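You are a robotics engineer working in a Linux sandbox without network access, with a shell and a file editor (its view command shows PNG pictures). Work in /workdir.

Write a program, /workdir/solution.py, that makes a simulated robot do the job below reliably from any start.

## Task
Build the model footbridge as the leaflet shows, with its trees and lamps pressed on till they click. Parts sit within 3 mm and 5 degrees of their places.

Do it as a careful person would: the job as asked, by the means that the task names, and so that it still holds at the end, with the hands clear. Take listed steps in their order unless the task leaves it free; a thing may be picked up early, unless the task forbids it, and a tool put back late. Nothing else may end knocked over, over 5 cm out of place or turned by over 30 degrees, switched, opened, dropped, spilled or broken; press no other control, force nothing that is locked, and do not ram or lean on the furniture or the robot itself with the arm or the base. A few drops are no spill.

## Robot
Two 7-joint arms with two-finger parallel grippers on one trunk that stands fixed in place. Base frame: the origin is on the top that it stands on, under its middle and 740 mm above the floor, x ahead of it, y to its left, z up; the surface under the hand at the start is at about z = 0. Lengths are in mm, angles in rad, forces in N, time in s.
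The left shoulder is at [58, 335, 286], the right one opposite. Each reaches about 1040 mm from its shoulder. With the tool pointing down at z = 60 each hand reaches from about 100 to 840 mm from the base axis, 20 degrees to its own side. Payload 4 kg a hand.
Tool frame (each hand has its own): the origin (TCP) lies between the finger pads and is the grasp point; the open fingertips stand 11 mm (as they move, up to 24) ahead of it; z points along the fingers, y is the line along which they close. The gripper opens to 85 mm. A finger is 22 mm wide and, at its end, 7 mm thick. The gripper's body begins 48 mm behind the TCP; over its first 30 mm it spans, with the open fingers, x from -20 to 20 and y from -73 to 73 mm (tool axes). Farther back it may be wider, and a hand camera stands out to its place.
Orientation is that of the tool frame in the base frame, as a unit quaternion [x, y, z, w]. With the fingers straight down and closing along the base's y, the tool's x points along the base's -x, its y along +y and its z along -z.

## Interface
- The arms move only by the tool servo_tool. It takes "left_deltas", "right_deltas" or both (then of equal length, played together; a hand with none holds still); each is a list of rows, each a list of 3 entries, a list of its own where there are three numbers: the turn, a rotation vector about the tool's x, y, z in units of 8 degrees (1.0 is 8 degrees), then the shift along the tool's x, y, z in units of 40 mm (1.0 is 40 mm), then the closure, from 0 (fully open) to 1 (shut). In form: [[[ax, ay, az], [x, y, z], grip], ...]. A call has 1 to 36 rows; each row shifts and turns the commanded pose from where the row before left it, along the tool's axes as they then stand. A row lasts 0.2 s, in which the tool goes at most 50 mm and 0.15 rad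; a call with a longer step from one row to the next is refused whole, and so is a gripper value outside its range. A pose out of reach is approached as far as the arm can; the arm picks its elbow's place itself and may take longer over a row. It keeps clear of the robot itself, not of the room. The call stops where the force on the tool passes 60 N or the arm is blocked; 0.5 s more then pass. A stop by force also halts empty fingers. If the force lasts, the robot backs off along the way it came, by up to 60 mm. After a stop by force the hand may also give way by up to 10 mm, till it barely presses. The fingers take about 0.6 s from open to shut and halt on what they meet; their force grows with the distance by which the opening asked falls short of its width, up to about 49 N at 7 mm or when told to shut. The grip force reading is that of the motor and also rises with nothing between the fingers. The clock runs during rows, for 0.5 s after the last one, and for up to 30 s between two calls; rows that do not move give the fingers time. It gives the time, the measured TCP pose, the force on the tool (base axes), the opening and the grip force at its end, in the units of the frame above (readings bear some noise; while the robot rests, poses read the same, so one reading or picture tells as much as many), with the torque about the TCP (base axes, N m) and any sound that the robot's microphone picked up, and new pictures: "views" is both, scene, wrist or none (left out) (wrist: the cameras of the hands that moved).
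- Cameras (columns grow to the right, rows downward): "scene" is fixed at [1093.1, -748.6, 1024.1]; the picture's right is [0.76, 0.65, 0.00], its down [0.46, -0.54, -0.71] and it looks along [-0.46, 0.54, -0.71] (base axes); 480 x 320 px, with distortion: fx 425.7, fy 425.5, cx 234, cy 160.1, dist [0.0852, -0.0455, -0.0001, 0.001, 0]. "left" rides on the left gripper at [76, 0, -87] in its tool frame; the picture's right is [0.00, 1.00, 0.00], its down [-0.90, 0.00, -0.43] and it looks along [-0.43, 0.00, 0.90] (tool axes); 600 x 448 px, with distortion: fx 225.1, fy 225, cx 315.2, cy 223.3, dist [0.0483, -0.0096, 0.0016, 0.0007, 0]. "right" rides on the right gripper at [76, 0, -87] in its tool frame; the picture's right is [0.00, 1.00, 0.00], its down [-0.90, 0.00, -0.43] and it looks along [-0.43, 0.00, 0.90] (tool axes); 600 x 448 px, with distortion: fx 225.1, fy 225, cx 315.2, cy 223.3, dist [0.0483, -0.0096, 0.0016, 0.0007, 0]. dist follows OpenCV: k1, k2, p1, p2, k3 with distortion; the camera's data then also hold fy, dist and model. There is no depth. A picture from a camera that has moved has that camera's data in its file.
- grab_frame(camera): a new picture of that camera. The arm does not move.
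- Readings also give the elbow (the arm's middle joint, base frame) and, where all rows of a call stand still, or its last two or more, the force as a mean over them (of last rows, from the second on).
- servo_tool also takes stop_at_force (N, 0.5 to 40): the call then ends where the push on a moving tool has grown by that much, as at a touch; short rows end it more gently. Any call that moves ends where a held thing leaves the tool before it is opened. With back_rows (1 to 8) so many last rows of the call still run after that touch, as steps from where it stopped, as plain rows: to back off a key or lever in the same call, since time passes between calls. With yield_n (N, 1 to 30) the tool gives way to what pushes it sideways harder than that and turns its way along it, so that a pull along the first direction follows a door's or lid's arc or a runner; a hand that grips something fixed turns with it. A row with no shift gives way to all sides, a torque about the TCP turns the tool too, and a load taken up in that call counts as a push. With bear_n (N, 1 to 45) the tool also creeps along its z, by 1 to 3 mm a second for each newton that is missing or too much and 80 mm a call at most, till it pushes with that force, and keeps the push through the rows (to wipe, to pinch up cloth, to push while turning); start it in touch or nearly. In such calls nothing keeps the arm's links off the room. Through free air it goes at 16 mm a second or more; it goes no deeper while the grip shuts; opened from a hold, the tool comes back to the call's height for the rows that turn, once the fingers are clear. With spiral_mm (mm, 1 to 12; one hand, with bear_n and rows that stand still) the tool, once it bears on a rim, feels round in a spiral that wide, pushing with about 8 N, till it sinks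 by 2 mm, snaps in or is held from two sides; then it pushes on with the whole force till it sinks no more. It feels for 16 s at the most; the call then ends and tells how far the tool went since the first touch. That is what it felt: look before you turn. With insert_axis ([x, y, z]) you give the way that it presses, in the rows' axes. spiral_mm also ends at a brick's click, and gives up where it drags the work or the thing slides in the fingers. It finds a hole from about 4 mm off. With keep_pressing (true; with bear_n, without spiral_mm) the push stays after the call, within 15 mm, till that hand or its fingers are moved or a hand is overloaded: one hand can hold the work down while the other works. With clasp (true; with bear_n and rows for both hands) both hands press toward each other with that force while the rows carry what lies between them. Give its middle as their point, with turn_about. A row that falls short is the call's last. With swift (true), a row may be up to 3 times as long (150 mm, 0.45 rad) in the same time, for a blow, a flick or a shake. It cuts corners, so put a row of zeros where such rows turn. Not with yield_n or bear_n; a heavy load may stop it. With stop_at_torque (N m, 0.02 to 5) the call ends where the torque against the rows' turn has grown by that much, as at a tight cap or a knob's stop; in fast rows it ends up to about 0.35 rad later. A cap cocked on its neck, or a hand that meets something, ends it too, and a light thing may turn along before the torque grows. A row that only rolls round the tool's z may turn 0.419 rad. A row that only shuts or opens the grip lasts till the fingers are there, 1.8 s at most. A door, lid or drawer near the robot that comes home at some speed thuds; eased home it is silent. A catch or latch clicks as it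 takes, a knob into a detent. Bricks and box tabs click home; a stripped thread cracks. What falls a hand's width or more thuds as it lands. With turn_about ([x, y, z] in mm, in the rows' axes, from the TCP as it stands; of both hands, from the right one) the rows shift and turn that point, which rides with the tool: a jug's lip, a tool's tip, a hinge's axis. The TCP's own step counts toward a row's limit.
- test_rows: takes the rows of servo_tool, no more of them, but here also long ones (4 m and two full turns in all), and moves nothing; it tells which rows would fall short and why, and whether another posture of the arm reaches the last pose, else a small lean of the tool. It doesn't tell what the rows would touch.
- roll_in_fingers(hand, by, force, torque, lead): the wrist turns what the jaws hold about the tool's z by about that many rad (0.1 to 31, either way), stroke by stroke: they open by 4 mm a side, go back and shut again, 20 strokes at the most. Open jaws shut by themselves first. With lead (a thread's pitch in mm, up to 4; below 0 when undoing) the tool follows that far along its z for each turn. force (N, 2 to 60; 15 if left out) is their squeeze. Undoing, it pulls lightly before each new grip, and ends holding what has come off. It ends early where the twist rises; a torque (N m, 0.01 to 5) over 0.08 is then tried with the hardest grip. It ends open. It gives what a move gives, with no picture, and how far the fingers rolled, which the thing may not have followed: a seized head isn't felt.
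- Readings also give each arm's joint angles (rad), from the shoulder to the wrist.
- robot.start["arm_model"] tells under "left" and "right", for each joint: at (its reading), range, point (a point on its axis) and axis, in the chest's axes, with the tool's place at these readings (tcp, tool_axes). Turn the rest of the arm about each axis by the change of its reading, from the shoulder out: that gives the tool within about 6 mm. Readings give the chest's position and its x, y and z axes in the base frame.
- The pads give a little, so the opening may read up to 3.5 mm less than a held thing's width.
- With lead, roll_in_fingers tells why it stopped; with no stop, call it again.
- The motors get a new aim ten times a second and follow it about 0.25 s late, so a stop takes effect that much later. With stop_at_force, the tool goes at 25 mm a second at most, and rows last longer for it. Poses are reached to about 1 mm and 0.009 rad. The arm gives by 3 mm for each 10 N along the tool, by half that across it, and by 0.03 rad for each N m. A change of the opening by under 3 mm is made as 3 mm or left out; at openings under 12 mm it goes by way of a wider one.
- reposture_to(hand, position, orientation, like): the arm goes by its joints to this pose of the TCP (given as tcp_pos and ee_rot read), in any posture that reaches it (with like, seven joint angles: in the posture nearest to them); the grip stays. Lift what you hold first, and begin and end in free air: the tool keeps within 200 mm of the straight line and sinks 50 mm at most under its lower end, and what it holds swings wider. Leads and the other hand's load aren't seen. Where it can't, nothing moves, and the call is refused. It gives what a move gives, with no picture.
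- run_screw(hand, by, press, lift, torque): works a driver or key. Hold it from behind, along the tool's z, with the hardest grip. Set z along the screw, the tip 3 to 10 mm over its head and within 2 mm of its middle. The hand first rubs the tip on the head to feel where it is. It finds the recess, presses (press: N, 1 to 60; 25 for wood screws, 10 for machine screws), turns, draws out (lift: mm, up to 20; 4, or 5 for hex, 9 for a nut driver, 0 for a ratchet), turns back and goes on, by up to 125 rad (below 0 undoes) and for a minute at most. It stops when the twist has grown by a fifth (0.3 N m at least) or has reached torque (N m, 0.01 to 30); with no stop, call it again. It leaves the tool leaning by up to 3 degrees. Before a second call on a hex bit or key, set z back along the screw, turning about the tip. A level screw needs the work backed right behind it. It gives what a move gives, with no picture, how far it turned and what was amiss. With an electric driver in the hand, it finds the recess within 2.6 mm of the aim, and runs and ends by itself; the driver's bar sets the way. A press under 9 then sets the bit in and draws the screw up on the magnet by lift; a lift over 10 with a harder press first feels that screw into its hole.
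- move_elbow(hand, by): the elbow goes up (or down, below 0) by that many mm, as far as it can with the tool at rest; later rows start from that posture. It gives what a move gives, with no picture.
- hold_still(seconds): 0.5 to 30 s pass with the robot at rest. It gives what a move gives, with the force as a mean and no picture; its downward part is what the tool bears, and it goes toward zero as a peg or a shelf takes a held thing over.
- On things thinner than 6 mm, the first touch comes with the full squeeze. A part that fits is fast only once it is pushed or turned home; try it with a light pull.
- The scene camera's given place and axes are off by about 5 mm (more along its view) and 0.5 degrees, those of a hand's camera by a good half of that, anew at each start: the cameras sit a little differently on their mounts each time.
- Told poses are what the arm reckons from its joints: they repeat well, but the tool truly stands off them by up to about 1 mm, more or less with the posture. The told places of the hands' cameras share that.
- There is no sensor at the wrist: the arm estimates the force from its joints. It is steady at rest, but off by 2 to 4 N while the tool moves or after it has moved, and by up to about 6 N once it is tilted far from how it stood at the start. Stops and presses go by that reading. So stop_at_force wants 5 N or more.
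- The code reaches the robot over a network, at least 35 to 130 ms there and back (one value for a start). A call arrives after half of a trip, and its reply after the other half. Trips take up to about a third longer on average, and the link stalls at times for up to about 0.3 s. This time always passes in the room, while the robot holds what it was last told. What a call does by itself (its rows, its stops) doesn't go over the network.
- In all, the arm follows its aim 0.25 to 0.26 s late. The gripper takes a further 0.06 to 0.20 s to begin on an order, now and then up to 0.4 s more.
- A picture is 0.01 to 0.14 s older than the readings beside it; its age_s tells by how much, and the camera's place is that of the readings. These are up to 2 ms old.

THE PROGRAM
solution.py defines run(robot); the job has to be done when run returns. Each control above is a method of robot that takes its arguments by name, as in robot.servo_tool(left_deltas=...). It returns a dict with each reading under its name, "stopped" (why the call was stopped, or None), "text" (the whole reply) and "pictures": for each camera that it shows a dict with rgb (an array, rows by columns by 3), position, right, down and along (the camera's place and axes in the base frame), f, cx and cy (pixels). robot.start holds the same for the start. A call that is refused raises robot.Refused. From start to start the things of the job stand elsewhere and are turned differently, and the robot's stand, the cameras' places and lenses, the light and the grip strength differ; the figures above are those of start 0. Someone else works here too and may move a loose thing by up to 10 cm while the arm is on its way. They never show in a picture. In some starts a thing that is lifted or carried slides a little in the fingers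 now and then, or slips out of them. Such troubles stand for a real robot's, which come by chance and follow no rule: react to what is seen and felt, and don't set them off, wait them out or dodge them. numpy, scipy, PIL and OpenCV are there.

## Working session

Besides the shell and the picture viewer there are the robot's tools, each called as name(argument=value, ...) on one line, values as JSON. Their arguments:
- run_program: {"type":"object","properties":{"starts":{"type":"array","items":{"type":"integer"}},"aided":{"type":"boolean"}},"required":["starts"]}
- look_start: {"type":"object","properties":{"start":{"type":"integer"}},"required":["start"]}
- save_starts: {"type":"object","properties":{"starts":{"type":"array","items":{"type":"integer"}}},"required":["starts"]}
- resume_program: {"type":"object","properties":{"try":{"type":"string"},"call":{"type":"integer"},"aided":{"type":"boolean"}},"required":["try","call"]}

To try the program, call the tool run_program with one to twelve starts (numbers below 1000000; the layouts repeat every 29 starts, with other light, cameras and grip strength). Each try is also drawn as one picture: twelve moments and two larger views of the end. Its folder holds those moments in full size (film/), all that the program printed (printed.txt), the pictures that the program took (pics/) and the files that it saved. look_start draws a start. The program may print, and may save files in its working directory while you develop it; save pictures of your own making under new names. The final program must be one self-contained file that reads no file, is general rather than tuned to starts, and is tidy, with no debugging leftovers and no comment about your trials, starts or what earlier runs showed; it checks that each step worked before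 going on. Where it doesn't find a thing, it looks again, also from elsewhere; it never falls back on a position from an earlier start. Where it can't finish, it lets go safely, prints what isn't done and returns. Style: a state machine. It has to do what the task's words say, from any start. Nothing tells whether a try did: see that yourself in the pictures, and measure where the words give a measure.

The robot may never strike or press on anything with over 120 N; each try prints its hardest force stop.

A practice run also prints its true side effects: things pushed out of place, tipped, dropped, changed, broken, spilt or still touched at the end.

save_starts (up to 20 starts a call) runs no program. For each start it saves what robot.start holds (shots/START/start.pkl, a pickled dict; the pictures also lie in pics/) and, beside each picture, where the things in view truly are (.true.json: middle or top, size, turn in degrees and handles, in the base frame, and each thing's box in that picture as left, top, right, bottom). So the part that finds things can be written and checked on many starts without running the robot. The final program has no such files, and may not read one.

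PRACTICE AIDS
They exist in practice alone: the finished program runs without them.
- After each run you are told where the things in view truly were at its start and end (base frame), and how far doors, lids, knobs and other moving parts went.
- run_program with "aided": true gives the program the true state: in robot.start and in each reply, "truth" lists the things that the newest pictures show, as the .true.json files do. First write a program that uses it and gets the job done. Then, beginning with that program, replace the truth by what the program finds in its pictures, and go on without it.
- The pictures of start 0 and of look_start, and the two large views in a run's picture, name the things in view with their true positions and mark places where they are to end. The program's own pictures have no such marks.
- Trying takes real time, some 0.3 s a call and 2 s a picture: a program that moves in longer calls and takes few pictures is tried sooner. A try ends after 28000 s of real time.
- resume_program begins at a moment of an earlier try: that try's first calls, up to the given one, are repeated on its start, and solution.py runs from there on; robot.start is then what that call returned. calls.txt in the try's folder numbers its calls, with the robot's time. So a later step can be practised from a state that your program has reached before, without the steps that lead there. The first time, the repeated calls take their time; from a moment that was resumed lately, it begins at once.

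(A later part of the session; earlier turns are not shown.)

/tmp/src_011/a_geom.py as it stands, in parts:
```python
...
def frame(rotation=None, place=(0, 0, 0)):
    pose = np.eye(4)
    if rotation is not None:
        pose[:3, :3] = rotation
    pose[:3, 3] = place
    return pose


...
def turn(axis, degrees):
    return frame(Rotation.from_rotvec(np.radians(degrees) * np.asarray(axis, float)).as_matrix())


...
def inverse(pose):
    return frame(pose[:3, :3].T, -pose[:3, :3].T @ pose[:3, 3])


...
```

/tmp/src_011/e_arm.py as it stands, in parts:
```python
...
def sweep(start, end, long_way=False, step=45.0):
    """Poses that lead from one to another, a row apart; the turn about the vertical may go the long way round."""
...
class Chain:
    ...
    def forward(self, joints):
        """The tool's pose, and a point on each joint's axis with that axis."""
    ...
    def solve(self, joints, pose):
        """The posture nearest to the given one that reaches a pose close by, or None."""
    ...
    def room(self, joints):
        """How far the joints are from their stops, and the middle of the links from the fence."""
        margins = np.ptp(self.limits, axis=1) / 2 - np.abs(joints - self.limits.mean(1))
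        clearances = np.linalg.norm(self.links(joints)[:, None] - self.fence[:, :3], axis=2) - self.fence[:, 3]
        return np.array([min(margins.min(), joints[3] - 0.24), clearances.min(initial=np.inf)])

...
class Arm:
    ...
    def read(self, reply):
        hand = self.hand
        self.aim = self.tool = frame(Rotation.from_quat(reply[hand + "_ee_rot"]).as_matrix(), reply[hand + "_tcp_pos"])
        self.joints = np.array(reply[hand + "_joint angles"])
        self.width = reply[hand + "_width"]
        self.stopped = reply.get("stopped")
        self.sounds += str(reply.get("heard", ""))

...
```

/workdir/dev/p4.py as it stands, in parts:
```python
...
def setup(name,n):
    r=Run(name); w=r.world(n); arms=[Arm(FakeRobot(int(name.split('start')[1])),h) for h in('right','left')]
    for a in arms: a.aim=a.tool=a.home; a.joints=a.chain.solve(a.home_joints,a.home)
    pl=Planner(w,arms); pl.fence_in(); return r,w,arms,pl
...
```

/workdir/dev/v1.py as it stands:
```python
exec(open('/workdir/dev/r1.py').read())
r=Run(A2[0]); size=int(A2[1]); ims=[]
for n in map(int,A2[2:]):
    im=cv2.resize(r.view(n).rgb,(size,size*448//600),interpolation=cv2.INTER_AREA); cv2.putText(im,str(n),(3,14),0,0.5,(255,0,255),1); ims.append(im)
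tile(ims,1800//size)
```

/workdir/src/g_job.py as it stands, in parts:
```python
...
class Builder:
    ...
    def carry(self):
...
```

View /workdir/runs/012_start23/film.png

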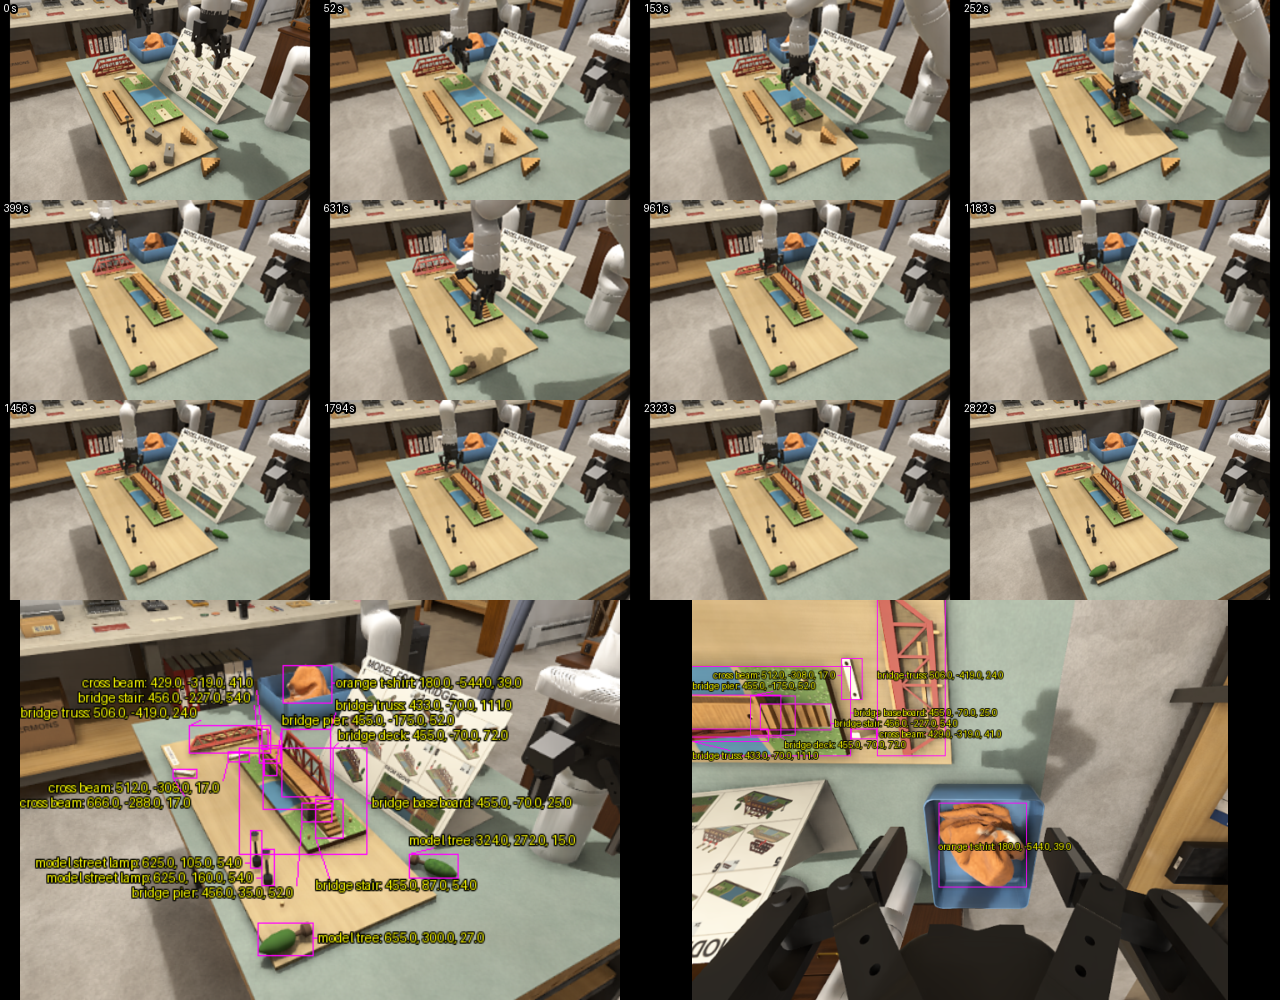

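```bash
cd /workdir && python3 dev/v1.py 012_start23 600 49 50 51 52 54 486; grep "  plan\|part truss\|SETBACK" runs/012_start23/log.txt | sed -n '12,70p' | cut -c1-180
```

```text
  plan truss [ 505. -434.   55.] right place 5 cost 8 width 6 open 24/14 lean 0/0 cam 0/90 tcp in part [ 0.    0.   79.44]
  SETBACK the truss was not free to be taken
  SETBACK no truss is to be had
  part truss [ 504.9 -438.8   54.7] [  0.   -0.  179.4] 0.33 c0.83
  part truss [ 505.1 -408.2   48.8] [47.7  0.   0.1] 0.64 c0.98
  SETBACK things have moved
  part truss [ 505.1 -408.2   48.8] [47.7  0.   0.1] 0.64 c0.98
  part truss [ 505.3 -439.6   54.5] [8.1 0.1 0.1] 0.54 c0.87
  SETBACK no truss is to be had
  SETBACK no truss is to be had
  part truss [ 504.9 -438.1   54.6] [   0.    -0.  -179.8] 0.36 c0.79
  part truss [ 505.2 -414.    35.5] [67.4  2.7 -0.4] 0.34 c0.76
  plan truss [ 505. -438.   55.] right place 5 cost 35 width 6 open 24/14 lean 0/0 cam -180/-90 tcp in part [ 0.    0.   79.44]
  SETBACK the truss isn't where it was
  part truss [ 505.2 -414.    35.5] [67.4  2.7 -0.4] 0.34 c0.76
  part truss [ 505.4 -439.6   54.5] [ -8.4  -0.2 180. ] 0.49 c0.83
  plan truss [ 505. -440.   54.] right place 5 cost 27 width 6 open 24/14 lean 8/0 cam -0/90 tcp in part [ 0.    0.   79.44]
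  SETBACK the truss slid in the fingers
  SETBACK no truss is to be had
  part truss [ 505.6 -418.4   24.6] [90.3 -0.   0.1] 0.63 c0.98
  SETBACK the cross beam slid in the fingers
  SETBACK no truss is to be had
  part truss [ 505.9 -418.3   25.1] [91.  0.  0.] 0.62 c0.98
  SETBACK the cross beam slid in the fingers
  SETBACK no truss is to be had
  part truss [ 506.1 -418.2   24.8] [90.7  0.1  0.1] 0.63 c0.99
  SETBACK the cross beam slid in the fingers
  SETBACK no truss is to be had
  part truss [ 506.  -418.2   25.1] [90.6 -0.1  0.1] 0.63 c0.99
  SETBACK the cross beam slid in the fingers
  SETBACK no truss is to be had
  part truss [ 506.  -418.3   25.1] [91.1 -0.2  0.2] 0.61 c0.99
  SETBACK the cross beam was missed
  part truss [ 506.  -418.3   25.1] [91.1 -0.2  0.2] 0.61 c0.99
  SETBACK no truss is to be had
  part truss [ 505.9 -418.2   25. ] [90.4  0.1  0.1] 0.63 c0.98
  SETBACK no truss is to be had
  part truss [ 505.9 -418.    25.2] [90.7 -0.1  0.1] 0.62 c0.98
  SETBACK no truss is to be had
  part truss [ 506.2 -418.3   25.2] [90.6  0.1  0.1] 0.62 c0.99
  SETBACK no truss is to be had
```

View /workdir/pics/a.png

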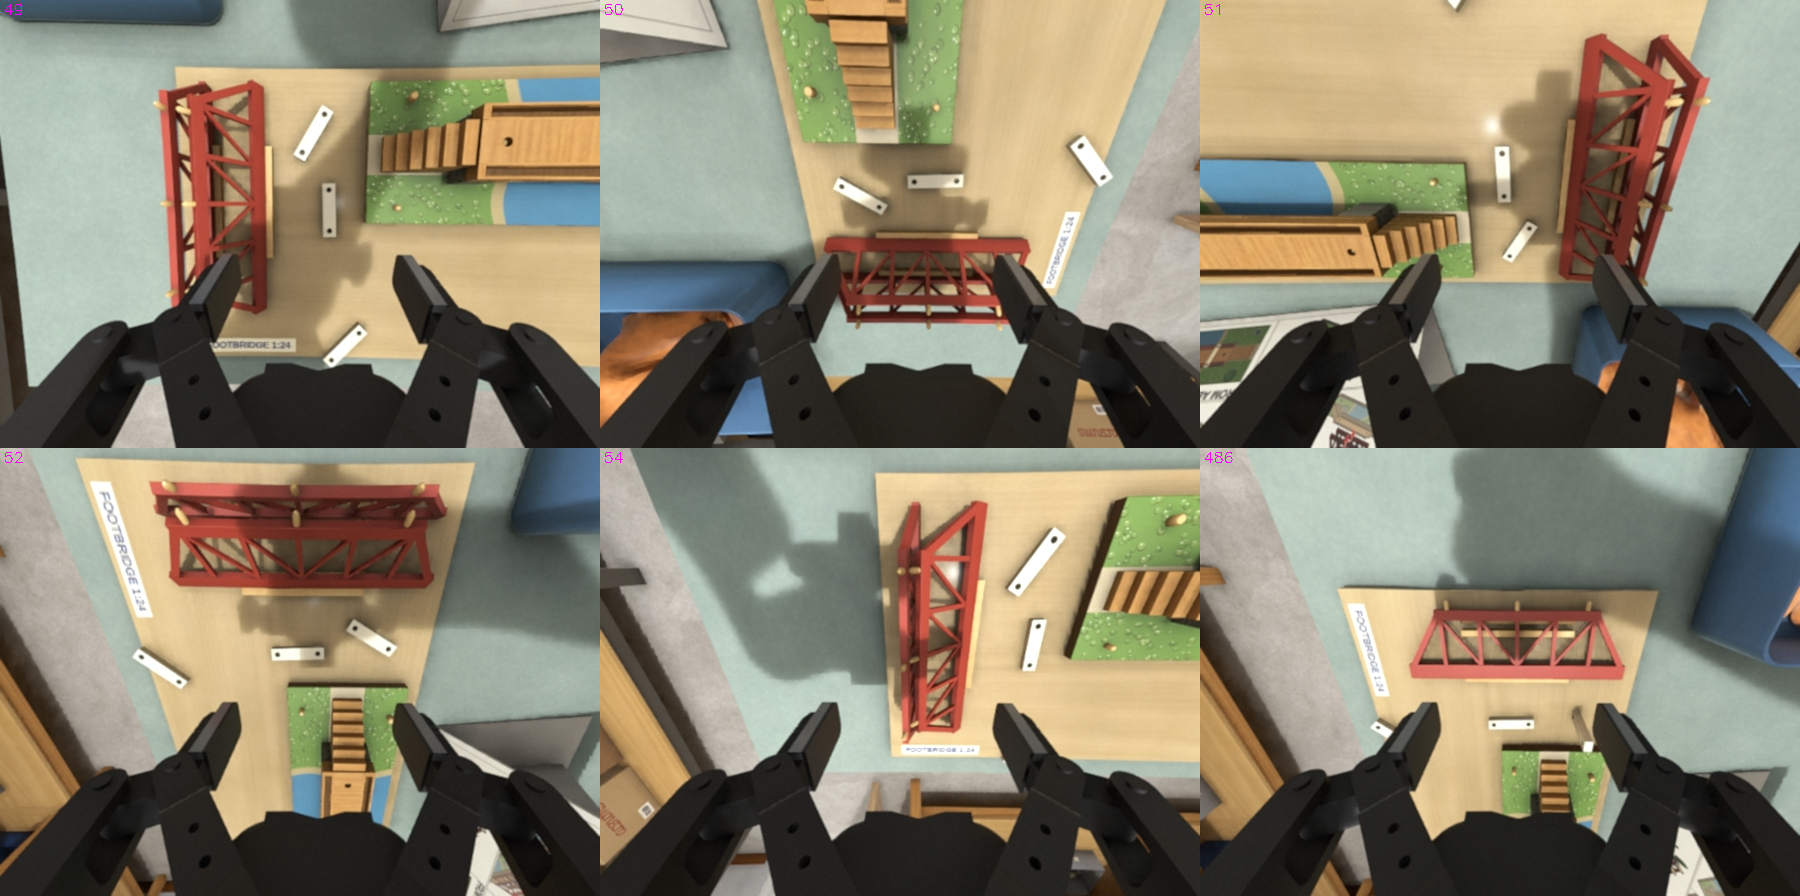

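```bash
cd /workdir && cat > /tmp/t.py <<'EOF'
exec(open('/workdir/dev/p4.py').read())
r,w,arms,pl=setup('012_start23',480)
a=arms[0]; print(a.chain.limits.T); T,P,A=a.chain.forward(a.joints); print(carry(inverse(T),P))
def level(p,head,cam):
    z=turn(Z,head)[:3,0]; y=cam*Z; return frame(np.stack([np.cross(y,z),y,z],1),p)
def ik(a,pose):
    j=a.home_joints
    for b in sweep(a.home,pose):
        j=a.chain.solve(j,b)
        if j is None: return 'none'
    j=(j+np.pi)%(2*np.pi)-np.pi
    return '%s room %s'%(j,a.chain.room(j))
for a in arms:
  for name,p,head in(('outer',(494,-70,139),180),('inner',(416,-70,139),0),('rack out',(505,-452,83),90),('rack in',(505,-363,83),-90)):
    for cam in(1,-1): print(a.hand,name,cam,ik(a,level(p,head,cam)))
EOF
python3 /tmp/t.py; for f in runs/0{09,10,11,12}*/log.txt; do grep -B12 "slipped out" $f | grep "left the tool\|slipped out\|^GRASP\|g[3-5][0-9] " | tail -4 | cut -c1-130; done
```

```text
[[-3.05 -2.2  -3.05  0.03 -3.05 -2.04 -3.05]
 [ 3.05  2.2   3.05  2.53  3.05  2.04  3.05]]
[[-344.82 -185.26  172.6 ]
 [-347.32 -180.48   44.3 ]
 [-313.93 -155.36 -161.99]
 [-274.45 -141.5  -368.31]
 [ -91.53  -49.29 -329.35]
 [  -0.03    0.22 -309.5 ]
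 [   0.03    0.06 -142.1 ]]
right outer 1 none
right outer -1 none
right inner 1 [ 1.01  1.34 -0.45  2.33 -1.34 -2.14  1.23] room [-0.1 47.4]
right inner -1 [ 0.98  1.36 -0.48  2.34 -1.32 -2.19 -1.9 ] room [-0.15 45.71]
right rack out 1 [-0.66  1.48  0.27  0.98 -1.12  2.16 -2.02] room [ -0.12 131.62]
right rack out -1 [-0.87  1.5  -0.23  0.96 -0.76  1.94  0.94] room [  0.11 131.44]
right rack in 1 [ 0.63  1.35  0.14  1.42  0.96  1.67 -1.2 ] room [ 0.37 63.8 ]
right rack in -1 [0.9  1.44 0.6  1.44 0.61 1.4  2.21] room [ 0.64 37.37]
left outer 1 none
left outer -1 none
left inner 1 [-0.91 -2.16 -1.4   1.9  -1.08  0.57 -2.52] room [ 0.04 -2.23]
left inner -1 [-0.92 -1.85 -1.73  1.9  -0.15  0.3  -0.18] room [ 0.34 17.79]
left rack out 1 none
left rack out -1 none
left rack in 1 [ 0.34  1.62 -0.86  1.12 -1.56  0.67  1.33] room [  0.58 119.48]
left rack in -1 [ 0.24  2.   -1.65  1.11 -0.08  0.24 -2.62] room [  0.19 125.05]
  t210.0 r tcp[ 608.6 -247.7   72.8] w29.2 g49 F[ -8. -11.  44.]  
  t212.4 r tcp[ 609.3 -237.    60.3] w21.6 g49 F[-1. -3. 30.]  
  SETBACK the tree slipped out
  t223.3 l tcp[414.8 162.7  71. ] w23.3 g41 F[1. 1. 1.]  
  t225.6 l tcp[414.5 163.4  63.7] w21.6 g41 F[-3.  2. 17.]  
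  SETBACK the tree slipped out
  t790.4 l tcp[679.5 253.   42.3] w29.6 g50 F[ 1. -2.  1.]  
  t792.3 l tcp[679.4 252.9  63.5] w29.6 g50 F[ 0. -2.  0.]  
  t797.3 l tcp[475.9 210.9 137.8] w0.0 g39 F[ 2. -3. -1.] stopped in row 22 (left hand): the held thing left the tool 
  SETBACK the tree slipped out
  t250.6 l tcp[678.3 273.6  53.4] w34.0 g50 F[ 1. -0.  1.]  
  t252.2 l tcp[678.2 273.8  74.4] w34.0 g51 F[ 2.  1. -2.]  
  t253.7 l tcp[643.8 199.  161.8] w0.0 g41 F[0. 2. 1.] stopped in row 6 (left hand): the held thing left the tool 
  SETBACK the stair slipped out
  t168.1 l tcp[573.2 194.   47.8] w30.0 g45 F[-1.  1. -1.]  
  t169.7 l tcp[572.6 193.9  69.3] w30.0 g45 F[-1.  0. -2.]  
  t174.2 l tcp[ 455.4 -172.2  124.2] w0.0 g33 F[-1.  1. -2.] stopped in row 21 (left hand): the held thing left the tool 
  SETBACK the pier slipped out
  t342.8 r tcp[ 505.2 -378.8   91.8] w5.6 g35 F[-1. -1. -0.]  
  t344.4 r tcp[ 504.7 -378.8  113.2] w5.6 g34 F[-1. -0. -1.]  
  t345.8 r tcp[ 491.  -321.8  184.9] w0.0 g29 F[-1. -1.  0.] stopped in row 5 (right hand): the held thing left the tool 
  SETBACK the truss slipped out
  t131.6 l tcp[549.9 260.6  48.4] w30.0 g37 F[-0. -0.  1.]  
  t133.3 l tcp[549.8 260.4  70.1] w30.0 g37 F[-1. -0. -2.]  
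  t134.6 l tcp[516.9 186.9 127.2] w0.0 g27 F[-1. -0. -0.] stopped in row 5 (left hand): the held thing left the tool 
  SETBACK the pier slipped out
  t163.4 l tcp[565.2 231.9  48.4] w30.0 g44 F[-0.  1. -2.]  
  t165.3 l tcp[565.5 231.6  69.9] w30.0 g44 F[-0.  1.  1.]  
  t168.3 l tcp[455.4  34.1  88.9] w6.0 g42 F[-0.  0.  1.]  
  SETBACK the pier slipped out
```

```bash
cd /workdir; wc -l src/*.py solution.py; cat src/a_geom.py src/b_kit.py
```

```text
   286 src/a_geom.py
   224 src/b_kit.py
   331 src/c_view.py
   389 src/d_find.py
   188 src/e_arm.py
   316 src/f_plan.py
   373 src/g_job.py
  2185 solution.py
  4292 total
import copy
import heapq
import itertools
from enum import Enum, auto
from functools import cached_property, lru_cache

import cv2
import numpy as np
from scipy.spatial import ConvexHull, cKDTree
from scipy.spatial.transform import Rotation

X, Y, Z = np.eye(3)


# ---------------------------------------------------------------- rigid motions (4 x 4, mm)

def frame(rotation=None, place=(0, 0, 0)):
    pose = np.eye(4)
    if rotation is not None:
        pose[:3, :3] = rotation
    pose[:3, 3] = place
    return pose


def shift(*place):
    return frame(None, place if len(place) == 3 else place[0])


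def turn(axis, degrees):
    return frame(Rotation.from_rotvec(np.radians(degrees) * np.asarray(axis, float)).as_matrix())


def twist(vector):
    """The motion made of a rotation vector and a shift."""
    return frame(cv2.Rodrigues(np.array(vector[:3], float))[0], vector[3:])


def rotvec(rotation):
    return Rotation.from_matrix(rotation[:3, :3]).as_rotvec()


def inverse(pose):
    return frame(pose[:3, :3].T, -pose[:3, :3].T @ pose[:3, 3])


def carry(pose, points):
    return np.asarray(points, float) @ pose[:3, :3].T + pose[:3, 3]


def unit(vector):
    vector = np.asarray(vector, float)
    return vector / np.maximum(np.linalg.norm(vector, axis=-1, keepdims=True), 1e-9)


def angle_between(a, b):
    return float(np.degrees(np.arccos(np.clip(unit(a) @ unit(b), -1, 1))))


def heading(vector):
    return float(np.degrees(np.arctan2(vector[1], vector[0])))


def apart(a, b):
    """Distance (mm) and angle (degrees) between two poses."""
    cosine = (np.sum(a[:3, :3] * b[:3, :3]) - 1) / 2
    return float(np.linalg.norm(a[:3, 3] - b[:3, 3])), float(np.degrees(np.arccos(np.clip(cosine, -1, 1))))


def aligning(a, b):
    """The smallest turn that takes direction a to direction b."""
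    axis = np.cross(unit(a), unit(b))
    if np.linalg.norm(axis) < 1e-6:
        axis = np.cross(a, X if abs(unit(a)[0]) < 0.9 else Y)
    return turn(unit(axis), angle_between(a, b))


def blend(a, b, share):
    """The pose that lies a share of the way from a to b."""
    step = inverse(a) @ b
    return a @ twist(share * np.concatenate([rotvec(step), step[:3, 3]]))


# ---------------------------------------------------------------- shapes

class Piece:
    """A convex body of one paint."""

    def __init__(self, corners, paint=None):
        corners = np.asarray(corners, float)
        hull = ConvexHull(corners)
        planes = np.unique(np.round(hull.equations, 5), axis=0)
        self.corners = corners[hull.vertices]
        self.normals, self.offsets = planes[:, :3], planes[:, 3]
        self.facets = np.hstack([corners[hull.simplices].reshape(-1, 9), hull.equations[:, :3]])
        self.middle = (corners.min(0) + corners.max(0)) / 2
        self.radius = np.linalg.norm(corners - self.middle, axis=1).max()
        self.paint = paint

    def distance(self, points):
        """Distance to the farthest face plane: below zero inside."""
        return (points @ self.normals.T + self.offsets).max(1)

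    def hides(self, points, eye, grown):
        """Whether the piece, grown by a margin, lies between each point and the eye."""
        start = points @ self.normals.T + self.offsets - grown
        rate = self.normals @ eye + self.offsets - grown - start
        rate[np.abs(rate) < 1e-9] = 1e-9
        crossing = -start / rate
        enter = np.where(rate < 0, crossing, 0).max(1)
        leave = np.where(rate > 0, crossing, 1).min(1)
        return enter < leave


class Shape:
    """A union of convex pieces, with samples of the edges and faces that show in a picture."""

    def __init__(self, paint=None, step=2.0):
        self.paint, self.step = paint, step
        self.pieces, self.creases, self.lines, self.rings, self.bends = [], [], [], [], []

    def painted(self, paint):
        """Sets the paint of the pieces that are added from here on."""
        self.paint = paint
        return self

    def samples(self, a, b):
        count = max(1, int(round(np.linalg.norm(b - a) / self.step)))
        points = a + np.outer((np.arange(count) + 0.5) / count, b - a)
        return np.hstack([points, np.tile(unit(b - a), (count, 1))])

    def solid(self, corners):
        self.pieces.append(Piece(corners, self.paint))
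        return self

    def prism(self, outline, y0, y1, edges=True):
        """A convex outline in x and z, drawn out along y."""
        near = np.array([[x, y0, z] for x, z in outline], float)
        far = near + (y1 - y0) * Y
        for i in range(len(near) if edges else 0):
            self.creases += [self.samples(near[i - 1], near[i]), self.samples(far[i - 1], far[i]),
                             self.samples(near[i], far[i])]
        return self.solid(np.vstack([near, far]))

    def box(self, x0, x1, y0, y1, z0, z1, edges=True):
        return self.prism([(x0, z0), (x1, z0), (x1, z1), (x0, z1)], y0, y1, edges)

    def bar(self, a, b, breadth, thickness):
        """A strut between two points in x and z."""
        a, b = np.array(a, float), np.array(b, float)
        side = unit([a[1] - b[1], b[0] - a[0]]) * breadth / 2
        return self.prism([a - side, b - side, b + side, a + side], -thickness / 2, thickness / 2)

    def lathe(self, profile, x=0.0, y=0.0, rims=(), sides=12):
        """A convex body of revolution about an upright axis; the profile lists (radius, z)."""
        slopes = [unit([z1 - z0, r0 - r1]) for (r0, z0), (r1, z1) in zip(profile, profile[1:])]
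        for (r0, z0), (r1, z1), slope in zip(profile, profile[1:], slopes):
            count = max(1, int(round(np.hypot(r1 - r0, z1 - z0) / min(self.step, 1.5))))
            for t in (np.arange(count) + 0.5) / count:
                self.rings.append([x, y, z0 + t * (z1 - z0), r0 + t * (r1 - r0), *slope])
        for i, (radius, z) in enumerate(profile):
            if i in rims:
                self.circle(x, y, z, radius)
            elif 0 < i < len(slopes):
                rim = self.circle(x, y, z, radius).lines.pop()
                self.bends += list(np.hstack([rim] + [np.cross(rim[:, 3:], Z) * out + up * Z for out, up in slopes[i - 1:i + 1]]))
        angles = np.arange(sides) * 2 * np.pi / sides
        return self.solid([[x + r * np.cos(a), y + r * np.sin(a), z] for r, z in profile for a in angles])

    def peg(self, x, y, z, radius, height):
        return self.lathe([(radius, z), (radius, z + height - 2), (radius - 1, z + height)], x, y, (2,), 6)

    def circle(self, x, y, z, radius):
        count = max(12, int(2 * np.pi * radius / min(self.step, 1.2)))
        angles = np.arange(count) * 2 * np.pi / count
        cos, sin, zero = np.cos(angles), np.sin(angles), np.zeros(count)
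        self.lines.append(np.stack([x + radius * cos, y + radius * sin, z + zero, -sin, cos, zero], 1))
        return self

    def line(self, corners):
        corners = np.array(corners, float)
        self.lines += [self.samples(a, b) for a, b in zip(corners, corners[1:])]
        return self

    def rectangle(self, x0, x1, y0, y1, z):
        return self.line([(x0, y0, z), (x1, y0, z), (x1, y1, z), (x0, y1, z), (x0, y0, z)])

    def finish(self):
        """Drops the seams between pieces and gathers the samples."""
        self.corners = np.vstack([piece.corners for piece in self.pieces])
        self.normals = np.vstack([piece.normals for piece in self.pieces])
        self.offsets = np.concatenate([piece.offsets for piece in self.pieces])
        self.first_corners = np.cumsum([0] + [len(piece.corners) for piece in self.pieces[:-1]])
        self.first_planes = np.cumsum([0] + [len(piece.offsets) for piece in self.pieces[:-1]])
        self.middle = (self.corners.min(0) + self.corners.max(0)) / 2
        self.radius = np.linalg.norm(self.corners - self.middle, axis=1).max()
        edges = list(self.lines)
        if self.creases:
            creases = np.vstack(self.creases)
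            points, along = creases[:, :3], creases[:, 3:]
            first = unit(np.cross(along, [0.31, 0.57, 0.76]))
            second = np.cross(along, first)
            filled = sum(self.distance(points + 0.1 * (np.cos(a) * first + np.sin(a) * second)) < 0
                         for a in np.arange(16) * np.pi / 8 + 0.05)
            edges.append(creases[(filled < 7) | ((filled > 9) & (filled < 14))])
        edges = np.vstack(edges) if edges else np.zeros((0, 6))
        self.edges = edges[self.distance(edges[:, :3]) > -0.1]
        self.rings, self.bends = np.reshape(self.rings, (-1, 6)), np.reshape(self.bends, (-1, 12))
        return self

    @cached_property
    def skin(self):
        """Evenly spread points of the painted surface, with their normals and paints."""
        painted = [piece for piece in self.pieces if piece.paint]
        facets = np.vstack([piece.facets for piece in painted])
        paints = np.concatenate([[piece.paint] * len(piece.facets) for piece in painted])
        a, b, c, normals = np.split(facets, 4, 1)
        areas = np.linalg.norm(np.cross(b - a, c - a), axis=1)
        random = np.random.default_rng(0)
        chosen = random.choice(len(areas), 8000, p=areas / areas.sum())
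        low, high = np.sort(random.random((2, len(chosen), 1)), 0)
        points = a[chosen] * low + b[chosen] * (high - low) + c[chosen] * (1 - high)
        outside = self.distance(points + 0.2 * normals[chosen]) > 0.1
        points, chosen = points[outside], chosen[outside]
        marks = np.hstack([points, 0.15 * self.radius * normals[chosen]])
        kept, nearest = [], np.full(len(points), np.inf)
        for _ in range(160):
            kept.append(nearest.argmax())
            nearest = np.minimum(nearest, np.linalg.norm(marks - marks[kept[-1]], axis=1))
        cells = cKDTree(marks[kept]).query(marks)[1]
        middles = [np.mean(marks[cells == i], 0) for i in range(len(kept))]
        kept = cKDTree(marks).query(middles)[1]
        shares = np.bincount(cells) / len(cells)
        return points[kept], normals[chosen[kept]] * shares[:, None], paints[chosen[kept]]

    def distance(self, points):
        return np.maximum.reduceat(points @ self.normals.T + self.offsets, self.first_planes, 1).min(1)

    def parted_from(self, other, pose):
        """For each pair of pieces, how far a face of this shape parts them; pose is the other's in this frame."""
        heights = self.normals @ carry(pose, other.corners).T + self.offsets[:, None]
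        return np.maximum.reduceat(np.minimum.reduceat(heights, other.first_corners, 1), self.first_planes, 0)

    def hides(self, points, eye, grown):
        hidden = np.zeros(len(points), bool)
        rays = unit(points - eye)
        for piece in self.pieces:
            to_piece = piece.middle - eye
            near = ~hidden & (to_piece @ to_piece - (rays @ to_piece) ** 2 < (piece.radius + 2 * abs(grown)) ** 2)
            if near.any():
                hidden[near] = piece.hides(points[near], eye, grown)
        return hidden

    def outline(self, eye):
        """Points and directions of the edges and round flanks that are seen from the eye."""
        below, above = (np.sum(self.bends[:, i:i + 3] * (eye - self.bends[:, :3]), 1) for i in (6, 9))
        found = [self.edges, self.bends[below * above < 0, :6]]
        if len(self.rings):
            x, y, z, radius, outward, upward = self.rings.T
            cosine = (radius * outward - upward * (eye[2] - z)) / (outward * np.hypot(eye[0] - x, eye[1] - y) + 1e-9)
            for sign in (-1, 1):
                angle = np.arctan2(eye[1] - y, eye[0] - x) + sign * np.arccos(np.clip(cosine, -1, 1))
                cos, sin = np.cos(angle), np.sin(angle)
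                points = np.stack([x + radius * cos, y + radius * sin, z], 1)
                normals = np.stack([outward * cos, outward * sin, upward], 1)
                found.append(np.hstack([points, unit(np.cross(normals, points - eye))])[np.abs(cosine) < 0.98])
        found = np.vstack(found)
        found = found[~self.hides(found[:, :3], eye, -0.06)]
        return found[:, :3], found[:, 3:]


def gap(shape, pose, others, most=30.0):
    """A lower bound on the distance from a placed shape to other placed shapes, up to a limit."""
    middle, back = carry(pose, shape.middle), inverse(pose)
    for other, other_pose in others:
        if np.linalg.norm(carry(other_pose, other.middle) - middle) < shape.radius + other.radius + most:
            between = back @ other_pose
            parted = shape.parted_from(other, between)
            if parted.min() < most:
                most = min(most, np.maximum(parted, other.parted_from(shape, inverse(between)).T).min())
    return most


def overlap(shape, pose, others):
    """How deep the surface of a placed shape reaches into other placed shapes."""
    points = carry(pose, np.vstack([shape.skin[0], shape.corners]))
    return max([-other.distance(carry(inverse(other_pose), points)).min() for other, other_pose in others] + [0])


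# ---------------------------------------------------------------- the hand

def fingertip(width):
    """How far the fingertips stand ahead of the TCP at an opening."""
    return -33 + np.sqrt(57.5 ** 2 - (width / 2 - 5.7) ** 2)


@lru_cache(maxsize=None)
def gripper_shape(width, whole=False):
    """The fingers and the palm in the tool frame; whole adds the camera and the wrist."""
    shape = Shape()
    half, tip = width / 2, fingertip(width)
    knuckle = 68 - 0.11 * (85 - width), -87 + 0.39 * (85 - width)
    links = [(11, [(half, tip), (half + 7.5, tip), (half + 7.5, tip - 38), (half, tip - 38)]),
             (8, [(half + 7, tip - 3), (half + 13, tip - 20), (half + 15, tip - 48), (half + 2, tip - 48)]),
             (19.5, [(half + 2, tip - 39), (half + 13, tip - 39), (half + 15, tip - 46), (half + 1, tip - 46),
                     (6, -78), (20, -84)]),
             (14, [(half + 8, tip - 42), (half + 31, tip - 46), (half + 33, tip - 54), (half + 8, tip - 54)]),
             (14, [(half + 19, tip - 48), (half + 32, tip - 48), knuckle, (knuckle[0], knuckle[1] - 8), (25, -90)])]
    for (reach, outline), sign in itertools.product(links, (-1, 1)):
        shape.solid([[x, sign * y, z] for x in (-reach, reach) for y, z in outline])
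    shape.lathe([(38, -92), (38, -78), (30, -58)])
    if whole:
        shape.lathe([(50, -360), (50, -140), (42, -92)]).box(40, 102, -24, 24, -128, -72, edges=False)
    return shape.finish()


# ---------------------------------------------------------------- the kit

TABLE_TOP, BOARD_TOP, GROUND = 0.0, 12.0, 28.0
SLOT_DEPTH, TRUSS_PEG = 11.0, 70.0
LEAFLET_RIDGE = (-193, -216, 268), (-193, 216, 268)


def table_shape():
    return Shape().box(-1500, 1500, -1500, 1500, -50, 0, edges=False).finish()


def robot_shape():
    """The robot's post and the pedestals of its arms."""
    shape = Shape().lathe([(45, 0), (45, 600)], sides=8)
    for side in (-1, 1):
        shape.lathe([(55, 0), (55, 340)], 60, 330 * side, sides=8)
    return shape.finish()


def board_shape():
    shape = Shape(None, 6.0).box(-400, 400, -160, 160, -12, 0, edges=False).rectangle(-400, 400, -160, 160, 0)
    for x in (-365, -310):
        shape.box(x - 9, x + 9, -42, 82, 0, 9, edges=False)
    for x in (175, 230, 290, 360):
        shape.lathe([(4, 0), (4, 10)], x, -100, sides=6)
    return shape.finish()


def board_look():
    """The board is known by its rim against the table."""
    shape = Shape()
    for side, (paint, reach, z) in itertools.product((-1, 1), (("board", -30, 0), ("table", 30, -12))):
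        shape.painted(paint).box(-400, 400, side * 160, side * (160 + reach), z - 0.1, z, edges=False)
        shape.box(side * 400, side * (400 + 2 * reach), -160, 160, z - 0.1, z, edges=False)
    return shape.finish()


def leaflet_shape():
    """The leaflet on its stand; its origin is the middle of its lower edge, and it faces along x."""
    shape = Shape(None, 6.0).prism([(-195, 0), (3, 0), (-193, 268)], -228, 228, edges=False)
    return shape.line([LEAFLET_RIDGE[0], (3, -216, 0), (3, 216, 0), LEAFLET_RIDGE[1]]).finish()


def leaflet_look():
    """The leaflet is known by its lower part against the table."""
    shape, low = Shape("grey"), [(3, 0), (2.9, 0), (-41, 60)]
    shape.prism(low, -216, 216, edges=False).painted("table").box(3, 28, -216, 216, 0, 0.1, edges=False)
    return shape.prism(low, -276, -216, edges=False).prism(low, 216, 276, edges=False).finish()


def baseboard_shape():
    """The baseboard with its pegs and its print; its top is at z = 0."""
    shape = Shape(None, 3.0).box(-200, 200, -70, 70, -14, 0, edges=False).rectangle(-200, 200, -70, 70, 0)
    shape.painted("water").box(-54, 54, -70, 70, -1, 0, edges=False)
    across = np.linspace(-66, 66, 45)
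    for end, period, phase in ((-1, 20, 0.64), (1, 20.5, 4.92)):
        for bank in (55.9, 69):
            shape.line([(end * bank + 7.2 * np.sin(y / period + phase), y, 0) for y in across])
        shape.line([(end * x, y, 0) for x, y in ((200, -20), (120, -20), (120, 20), (200, 20))]).painted("grass")
        for x0, x1, y0, y1 in ((70, 120, -70, 70), (120, 200, -70, -20), (120, 200, 20, 70)):
            shape.box(end * x0, end * x1, y0, y1, -1, 0, edges=False)
        shape.painted(None)
        for x, y, radius, height in ((105, -17, 3, 10), (105, 17, 3, 10), (137, 0, 3, 8), (165, 0, 3, 8),
                                     (160, 53, 4, 10), (170, -53, 3, 10)):
            shape.peg(end * x, y, 0, radius, height)
    return shape.finish()


def pier_shape():
    shape = Shape("grey", 1.5).box(-15, 15, -29, 29, 0, 36).circle(0, 17, 0, 3.6).circle(0, -17, 0, 3.6)
    return shape.painted(None).peg(0, 0, 36, 3, 12.3).finish()


def deck_shape():
    shape = Shape("wood").box(-125, 125, -29, 29, 0, 15)
    for side in (-1, 1):
        shape.circle(105 * side, 0, 15, 3.6).circle(105 * side, 0, 0, 3.6)
        shape.rectangle(-119.6, 119.6, 18.15 * side, 26.6 * side, 15)
    return shape.finish()


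def stair_shape():
    shape = Shape("wood", 1.5)
    for i in range(6):
        shape.box(10 * i - 30, 30, -17, 17, 8.5 * i, 8.5 * i + 8.5)
    return shape.circle(20, 0, 0, 3.5).circle(-8, 0, 0, 3.5).finish()


def truss_shape():
    shape = Shape("red").box(-118, 118, -3, 3, 2, 17).box(-83, 83, -3, 3, 67, 76)
    shape.box(-116.5, 116.5, -1.5, 1.5, 0, 2, edges=False)
    for x in (-78, -39, 0, 39, 78):
        shape.bar((x, 16), (x, 68), 4, 4)
    for end in (-1, 1):
        shape.bar((115.5 * end, 13), (81 * end, 70), 6, 5.4)
        for x in (0, 39):
            shape.bar(((x - 1) * end, 14), ((x + 40) * end, 70), 3, 3)
    shape.painted(None)
    for x in (-TRUSS_PEG, 0, TRUSS_PEG):
        shape.peg(x, 0, 76, 2, 9.3)
    return shape.finish()


def beam_shape():
    shape = Shape("white", 1.0).box(-7, 7, -29, 29, 0, 9)
    for y, z in itertools.product((-22.3, 22.3), (0, 9)):
        shape.circle(0, y, z, 2.6)
    return shape.finish()


def tree_shape():
    shape = Shape("clay", 1.0).lathe([(11, 0), (11, 11), (4.1, 16)], rims=(0, 1)).lathe([(4, 16), (4, 27.5)], sides=6)
    crown = [(5, 27.3), (12.3, 33), (14.7, 41), (15.2, 51), (15.1, 62), (13, 72), (9.4, 81), (3, 90)]
    return shape.painted("leaf").lathe(crown).finish()


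def lamp_shape():
    shape = Shape("black", 1.0).lathe([(9, 0), (9, 15.8), (3, 22)], rims=(0, 1))
    shape.lathe([(2.6, 22), (2.6, 64.3)], sides=6).lathe([(8, 78), (2, 84)], rims=(0,))
    return shape.painted("glass").lathe([(5, 64.3), (7.4, 78)]).finish()


class Kind:
    """A sort of thing: its shape, how it may lie, and where it may be pinched.

    rests lists the directions in its own frame that may point up, the proper one first. A pinch is a point, the
    line of closing, the width there, and a cost; one with a cost of REGRIP or more only serves to stand it up.
    """

    def __init__(self, name, shape, rests=(Z,), symmetry=2, pinches=(), look=None):
        self.name, self.shape, self.pinches, self.look = name, shape, pinches, look or shape
        self.rests = [aligning(np.array(up, float), Z) for up in rests]
        self.is_round = symmetry > 2
        self.twins = [turn(Z, 360 * i / symmetry) for i in range(symmetry)]

    def mismatch(self, a, b):
        """Distance and angle between two poses that show the same as soon as they differ by a symmetry."""
        distance = np.linalg.norm(carry(a, self.shape.middle) - carry(b, self.shape.middle))
        if self.is_round:
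            return distance, angle_between(a[:3, 2], b[:3, 2])
        return distance, min(apart(a @ twin, b)[1] for twin in self.twins)

    def lowest(self, pose):
        return carry(pose, self.shape.corners)[:, 2].min()


REGRIP = 50
TABLE = table_shape()
ROBOT = robot_shape()
LABEL = Shape().box(-386, -274, -156, -138, 0, 0.1, edges=False).finish()
BOARD = Kind("project board", board_shape(), look=board_look())
LEAFLET = Kind("leaflet", leaflet_shape(), symmetry=1, look=leaflet_look())
BASEBOARD = Kind("baseboard", baseboard_shape())
PIER = Kind("pier", pier_shape(), (Z, X, Y), 2, [((0, 0, 24), X, 30, 0), ((0, 0, 24), Y, 58, 12)])
DECK = Kind("deck", deck_shape(), (Z, Y, -Z), 2, [((0, 0, 8.5), Y, 58, 0)])
STAIR = Kind("stair", stair_shape(), (Z, Y, -Y, -X, (0.65, 0, -0.76)), 1,
             [((14, 0, 24), Y, 34, 0), ((19, 0, 28), Y, 34, 6), ((6, 0, 18), Y, 34, 10)]
             + [((5 * i, 0, 8.5 * i + 14.3), X, 60 - 10 * i, REGRIP + abs(i - 2)) for i in range(5)])
TRUSS = Kind("truss", truss_shape(), (Z, Y), 2, [((0, 0, 66), Y, 6, 0)])
BEAM = Kind("cross beam", beam_shape(), (Z, X), 2, [((0, 0, 5), Y, 58, 0), ((0, 0, 5), X, 14, 6)]
            + [((x, 0, z), Y, 58, cost) for x, z, cost in ((6, 5, 15), (-6, 5, 15), (0, 8, 25))])
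TREE = Kind("tree", tree_shape(), (Z, X, (1, 0, 0.09)), 12, [((0, 0, 55), Y, 30, 0)])
LAMP = Kind("lamp", lamp_shape(), (Z, X), 12, [((0, 0, 76), Y, 16, 0), ((0, 0, 14), Y, 18, REGRIP)])


class Place:
    """Where a part belongs, in the baseboard's frame, and how deep it sinks onto its pegs or into its slot.

    holds lists two points at which other parts carry it, each with the place of that part; play is how far it may
    stand off them, along the bridge and across it.
    """

    def __init__(self, kind, pose, depth, holds=(), play=(0.2, 0.2)):
        self.kind, self.pose, self.depth, self.holds, self.play = kind, pose, depth, holds, np.array([*play, 0])
        self.part = None
        self.needs_click, self.has_clicked = kind in (TREE, LAMP), False

    @property
    def is_done(self):
        return self.part is not None and self.has_clicked == self.needs_click


def leaflet_steps():
    """The places of each step of the leaflet, in its order."""
    ends = (1, -1)
    piers = [Place(PIER, shift(105 * end, 0, 0), 10) for end in ends]
    deck = Place(DECK, shift(0, 0, 36), 12, [(pier, carry(pier.pose, (0, 0, 46))) for pier in piers], (0.4, 0.4))
    stairs = [Place(STAIR, shift(157 * end, 0, 0) @ turn(Z, 90 + 90 * end), 8) for end in ends]
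    trusses = [Place(TRUSS, shift(0, 22.3 * side, 51 - SLOT_DEPTH), SLOT_DEPTH,
                     [(deck, (100 * end, 22.3 * side, 51)) for end in ends], (0.8, 0.2)) for side in ends]
    beams = [Place(BEAM, shift(x, 0, 127 - SLOT_DEPTH), 10,
                   [(truss, carry(truss.pose, (x, 0, 83))) for truss in trusses]) for x in (0, TRUSS_PEG, -TRUSS_PEG)]
    trees = [Place(TREE, shift(160 * end, 53, 0), 10) for end in ends]
    lamps = [Place(LAMP, shift(170 * end, -53, 0), 10) for end in ends]
    return [piers, [deck], stairs, trusses, beams, trees, lamps]
```

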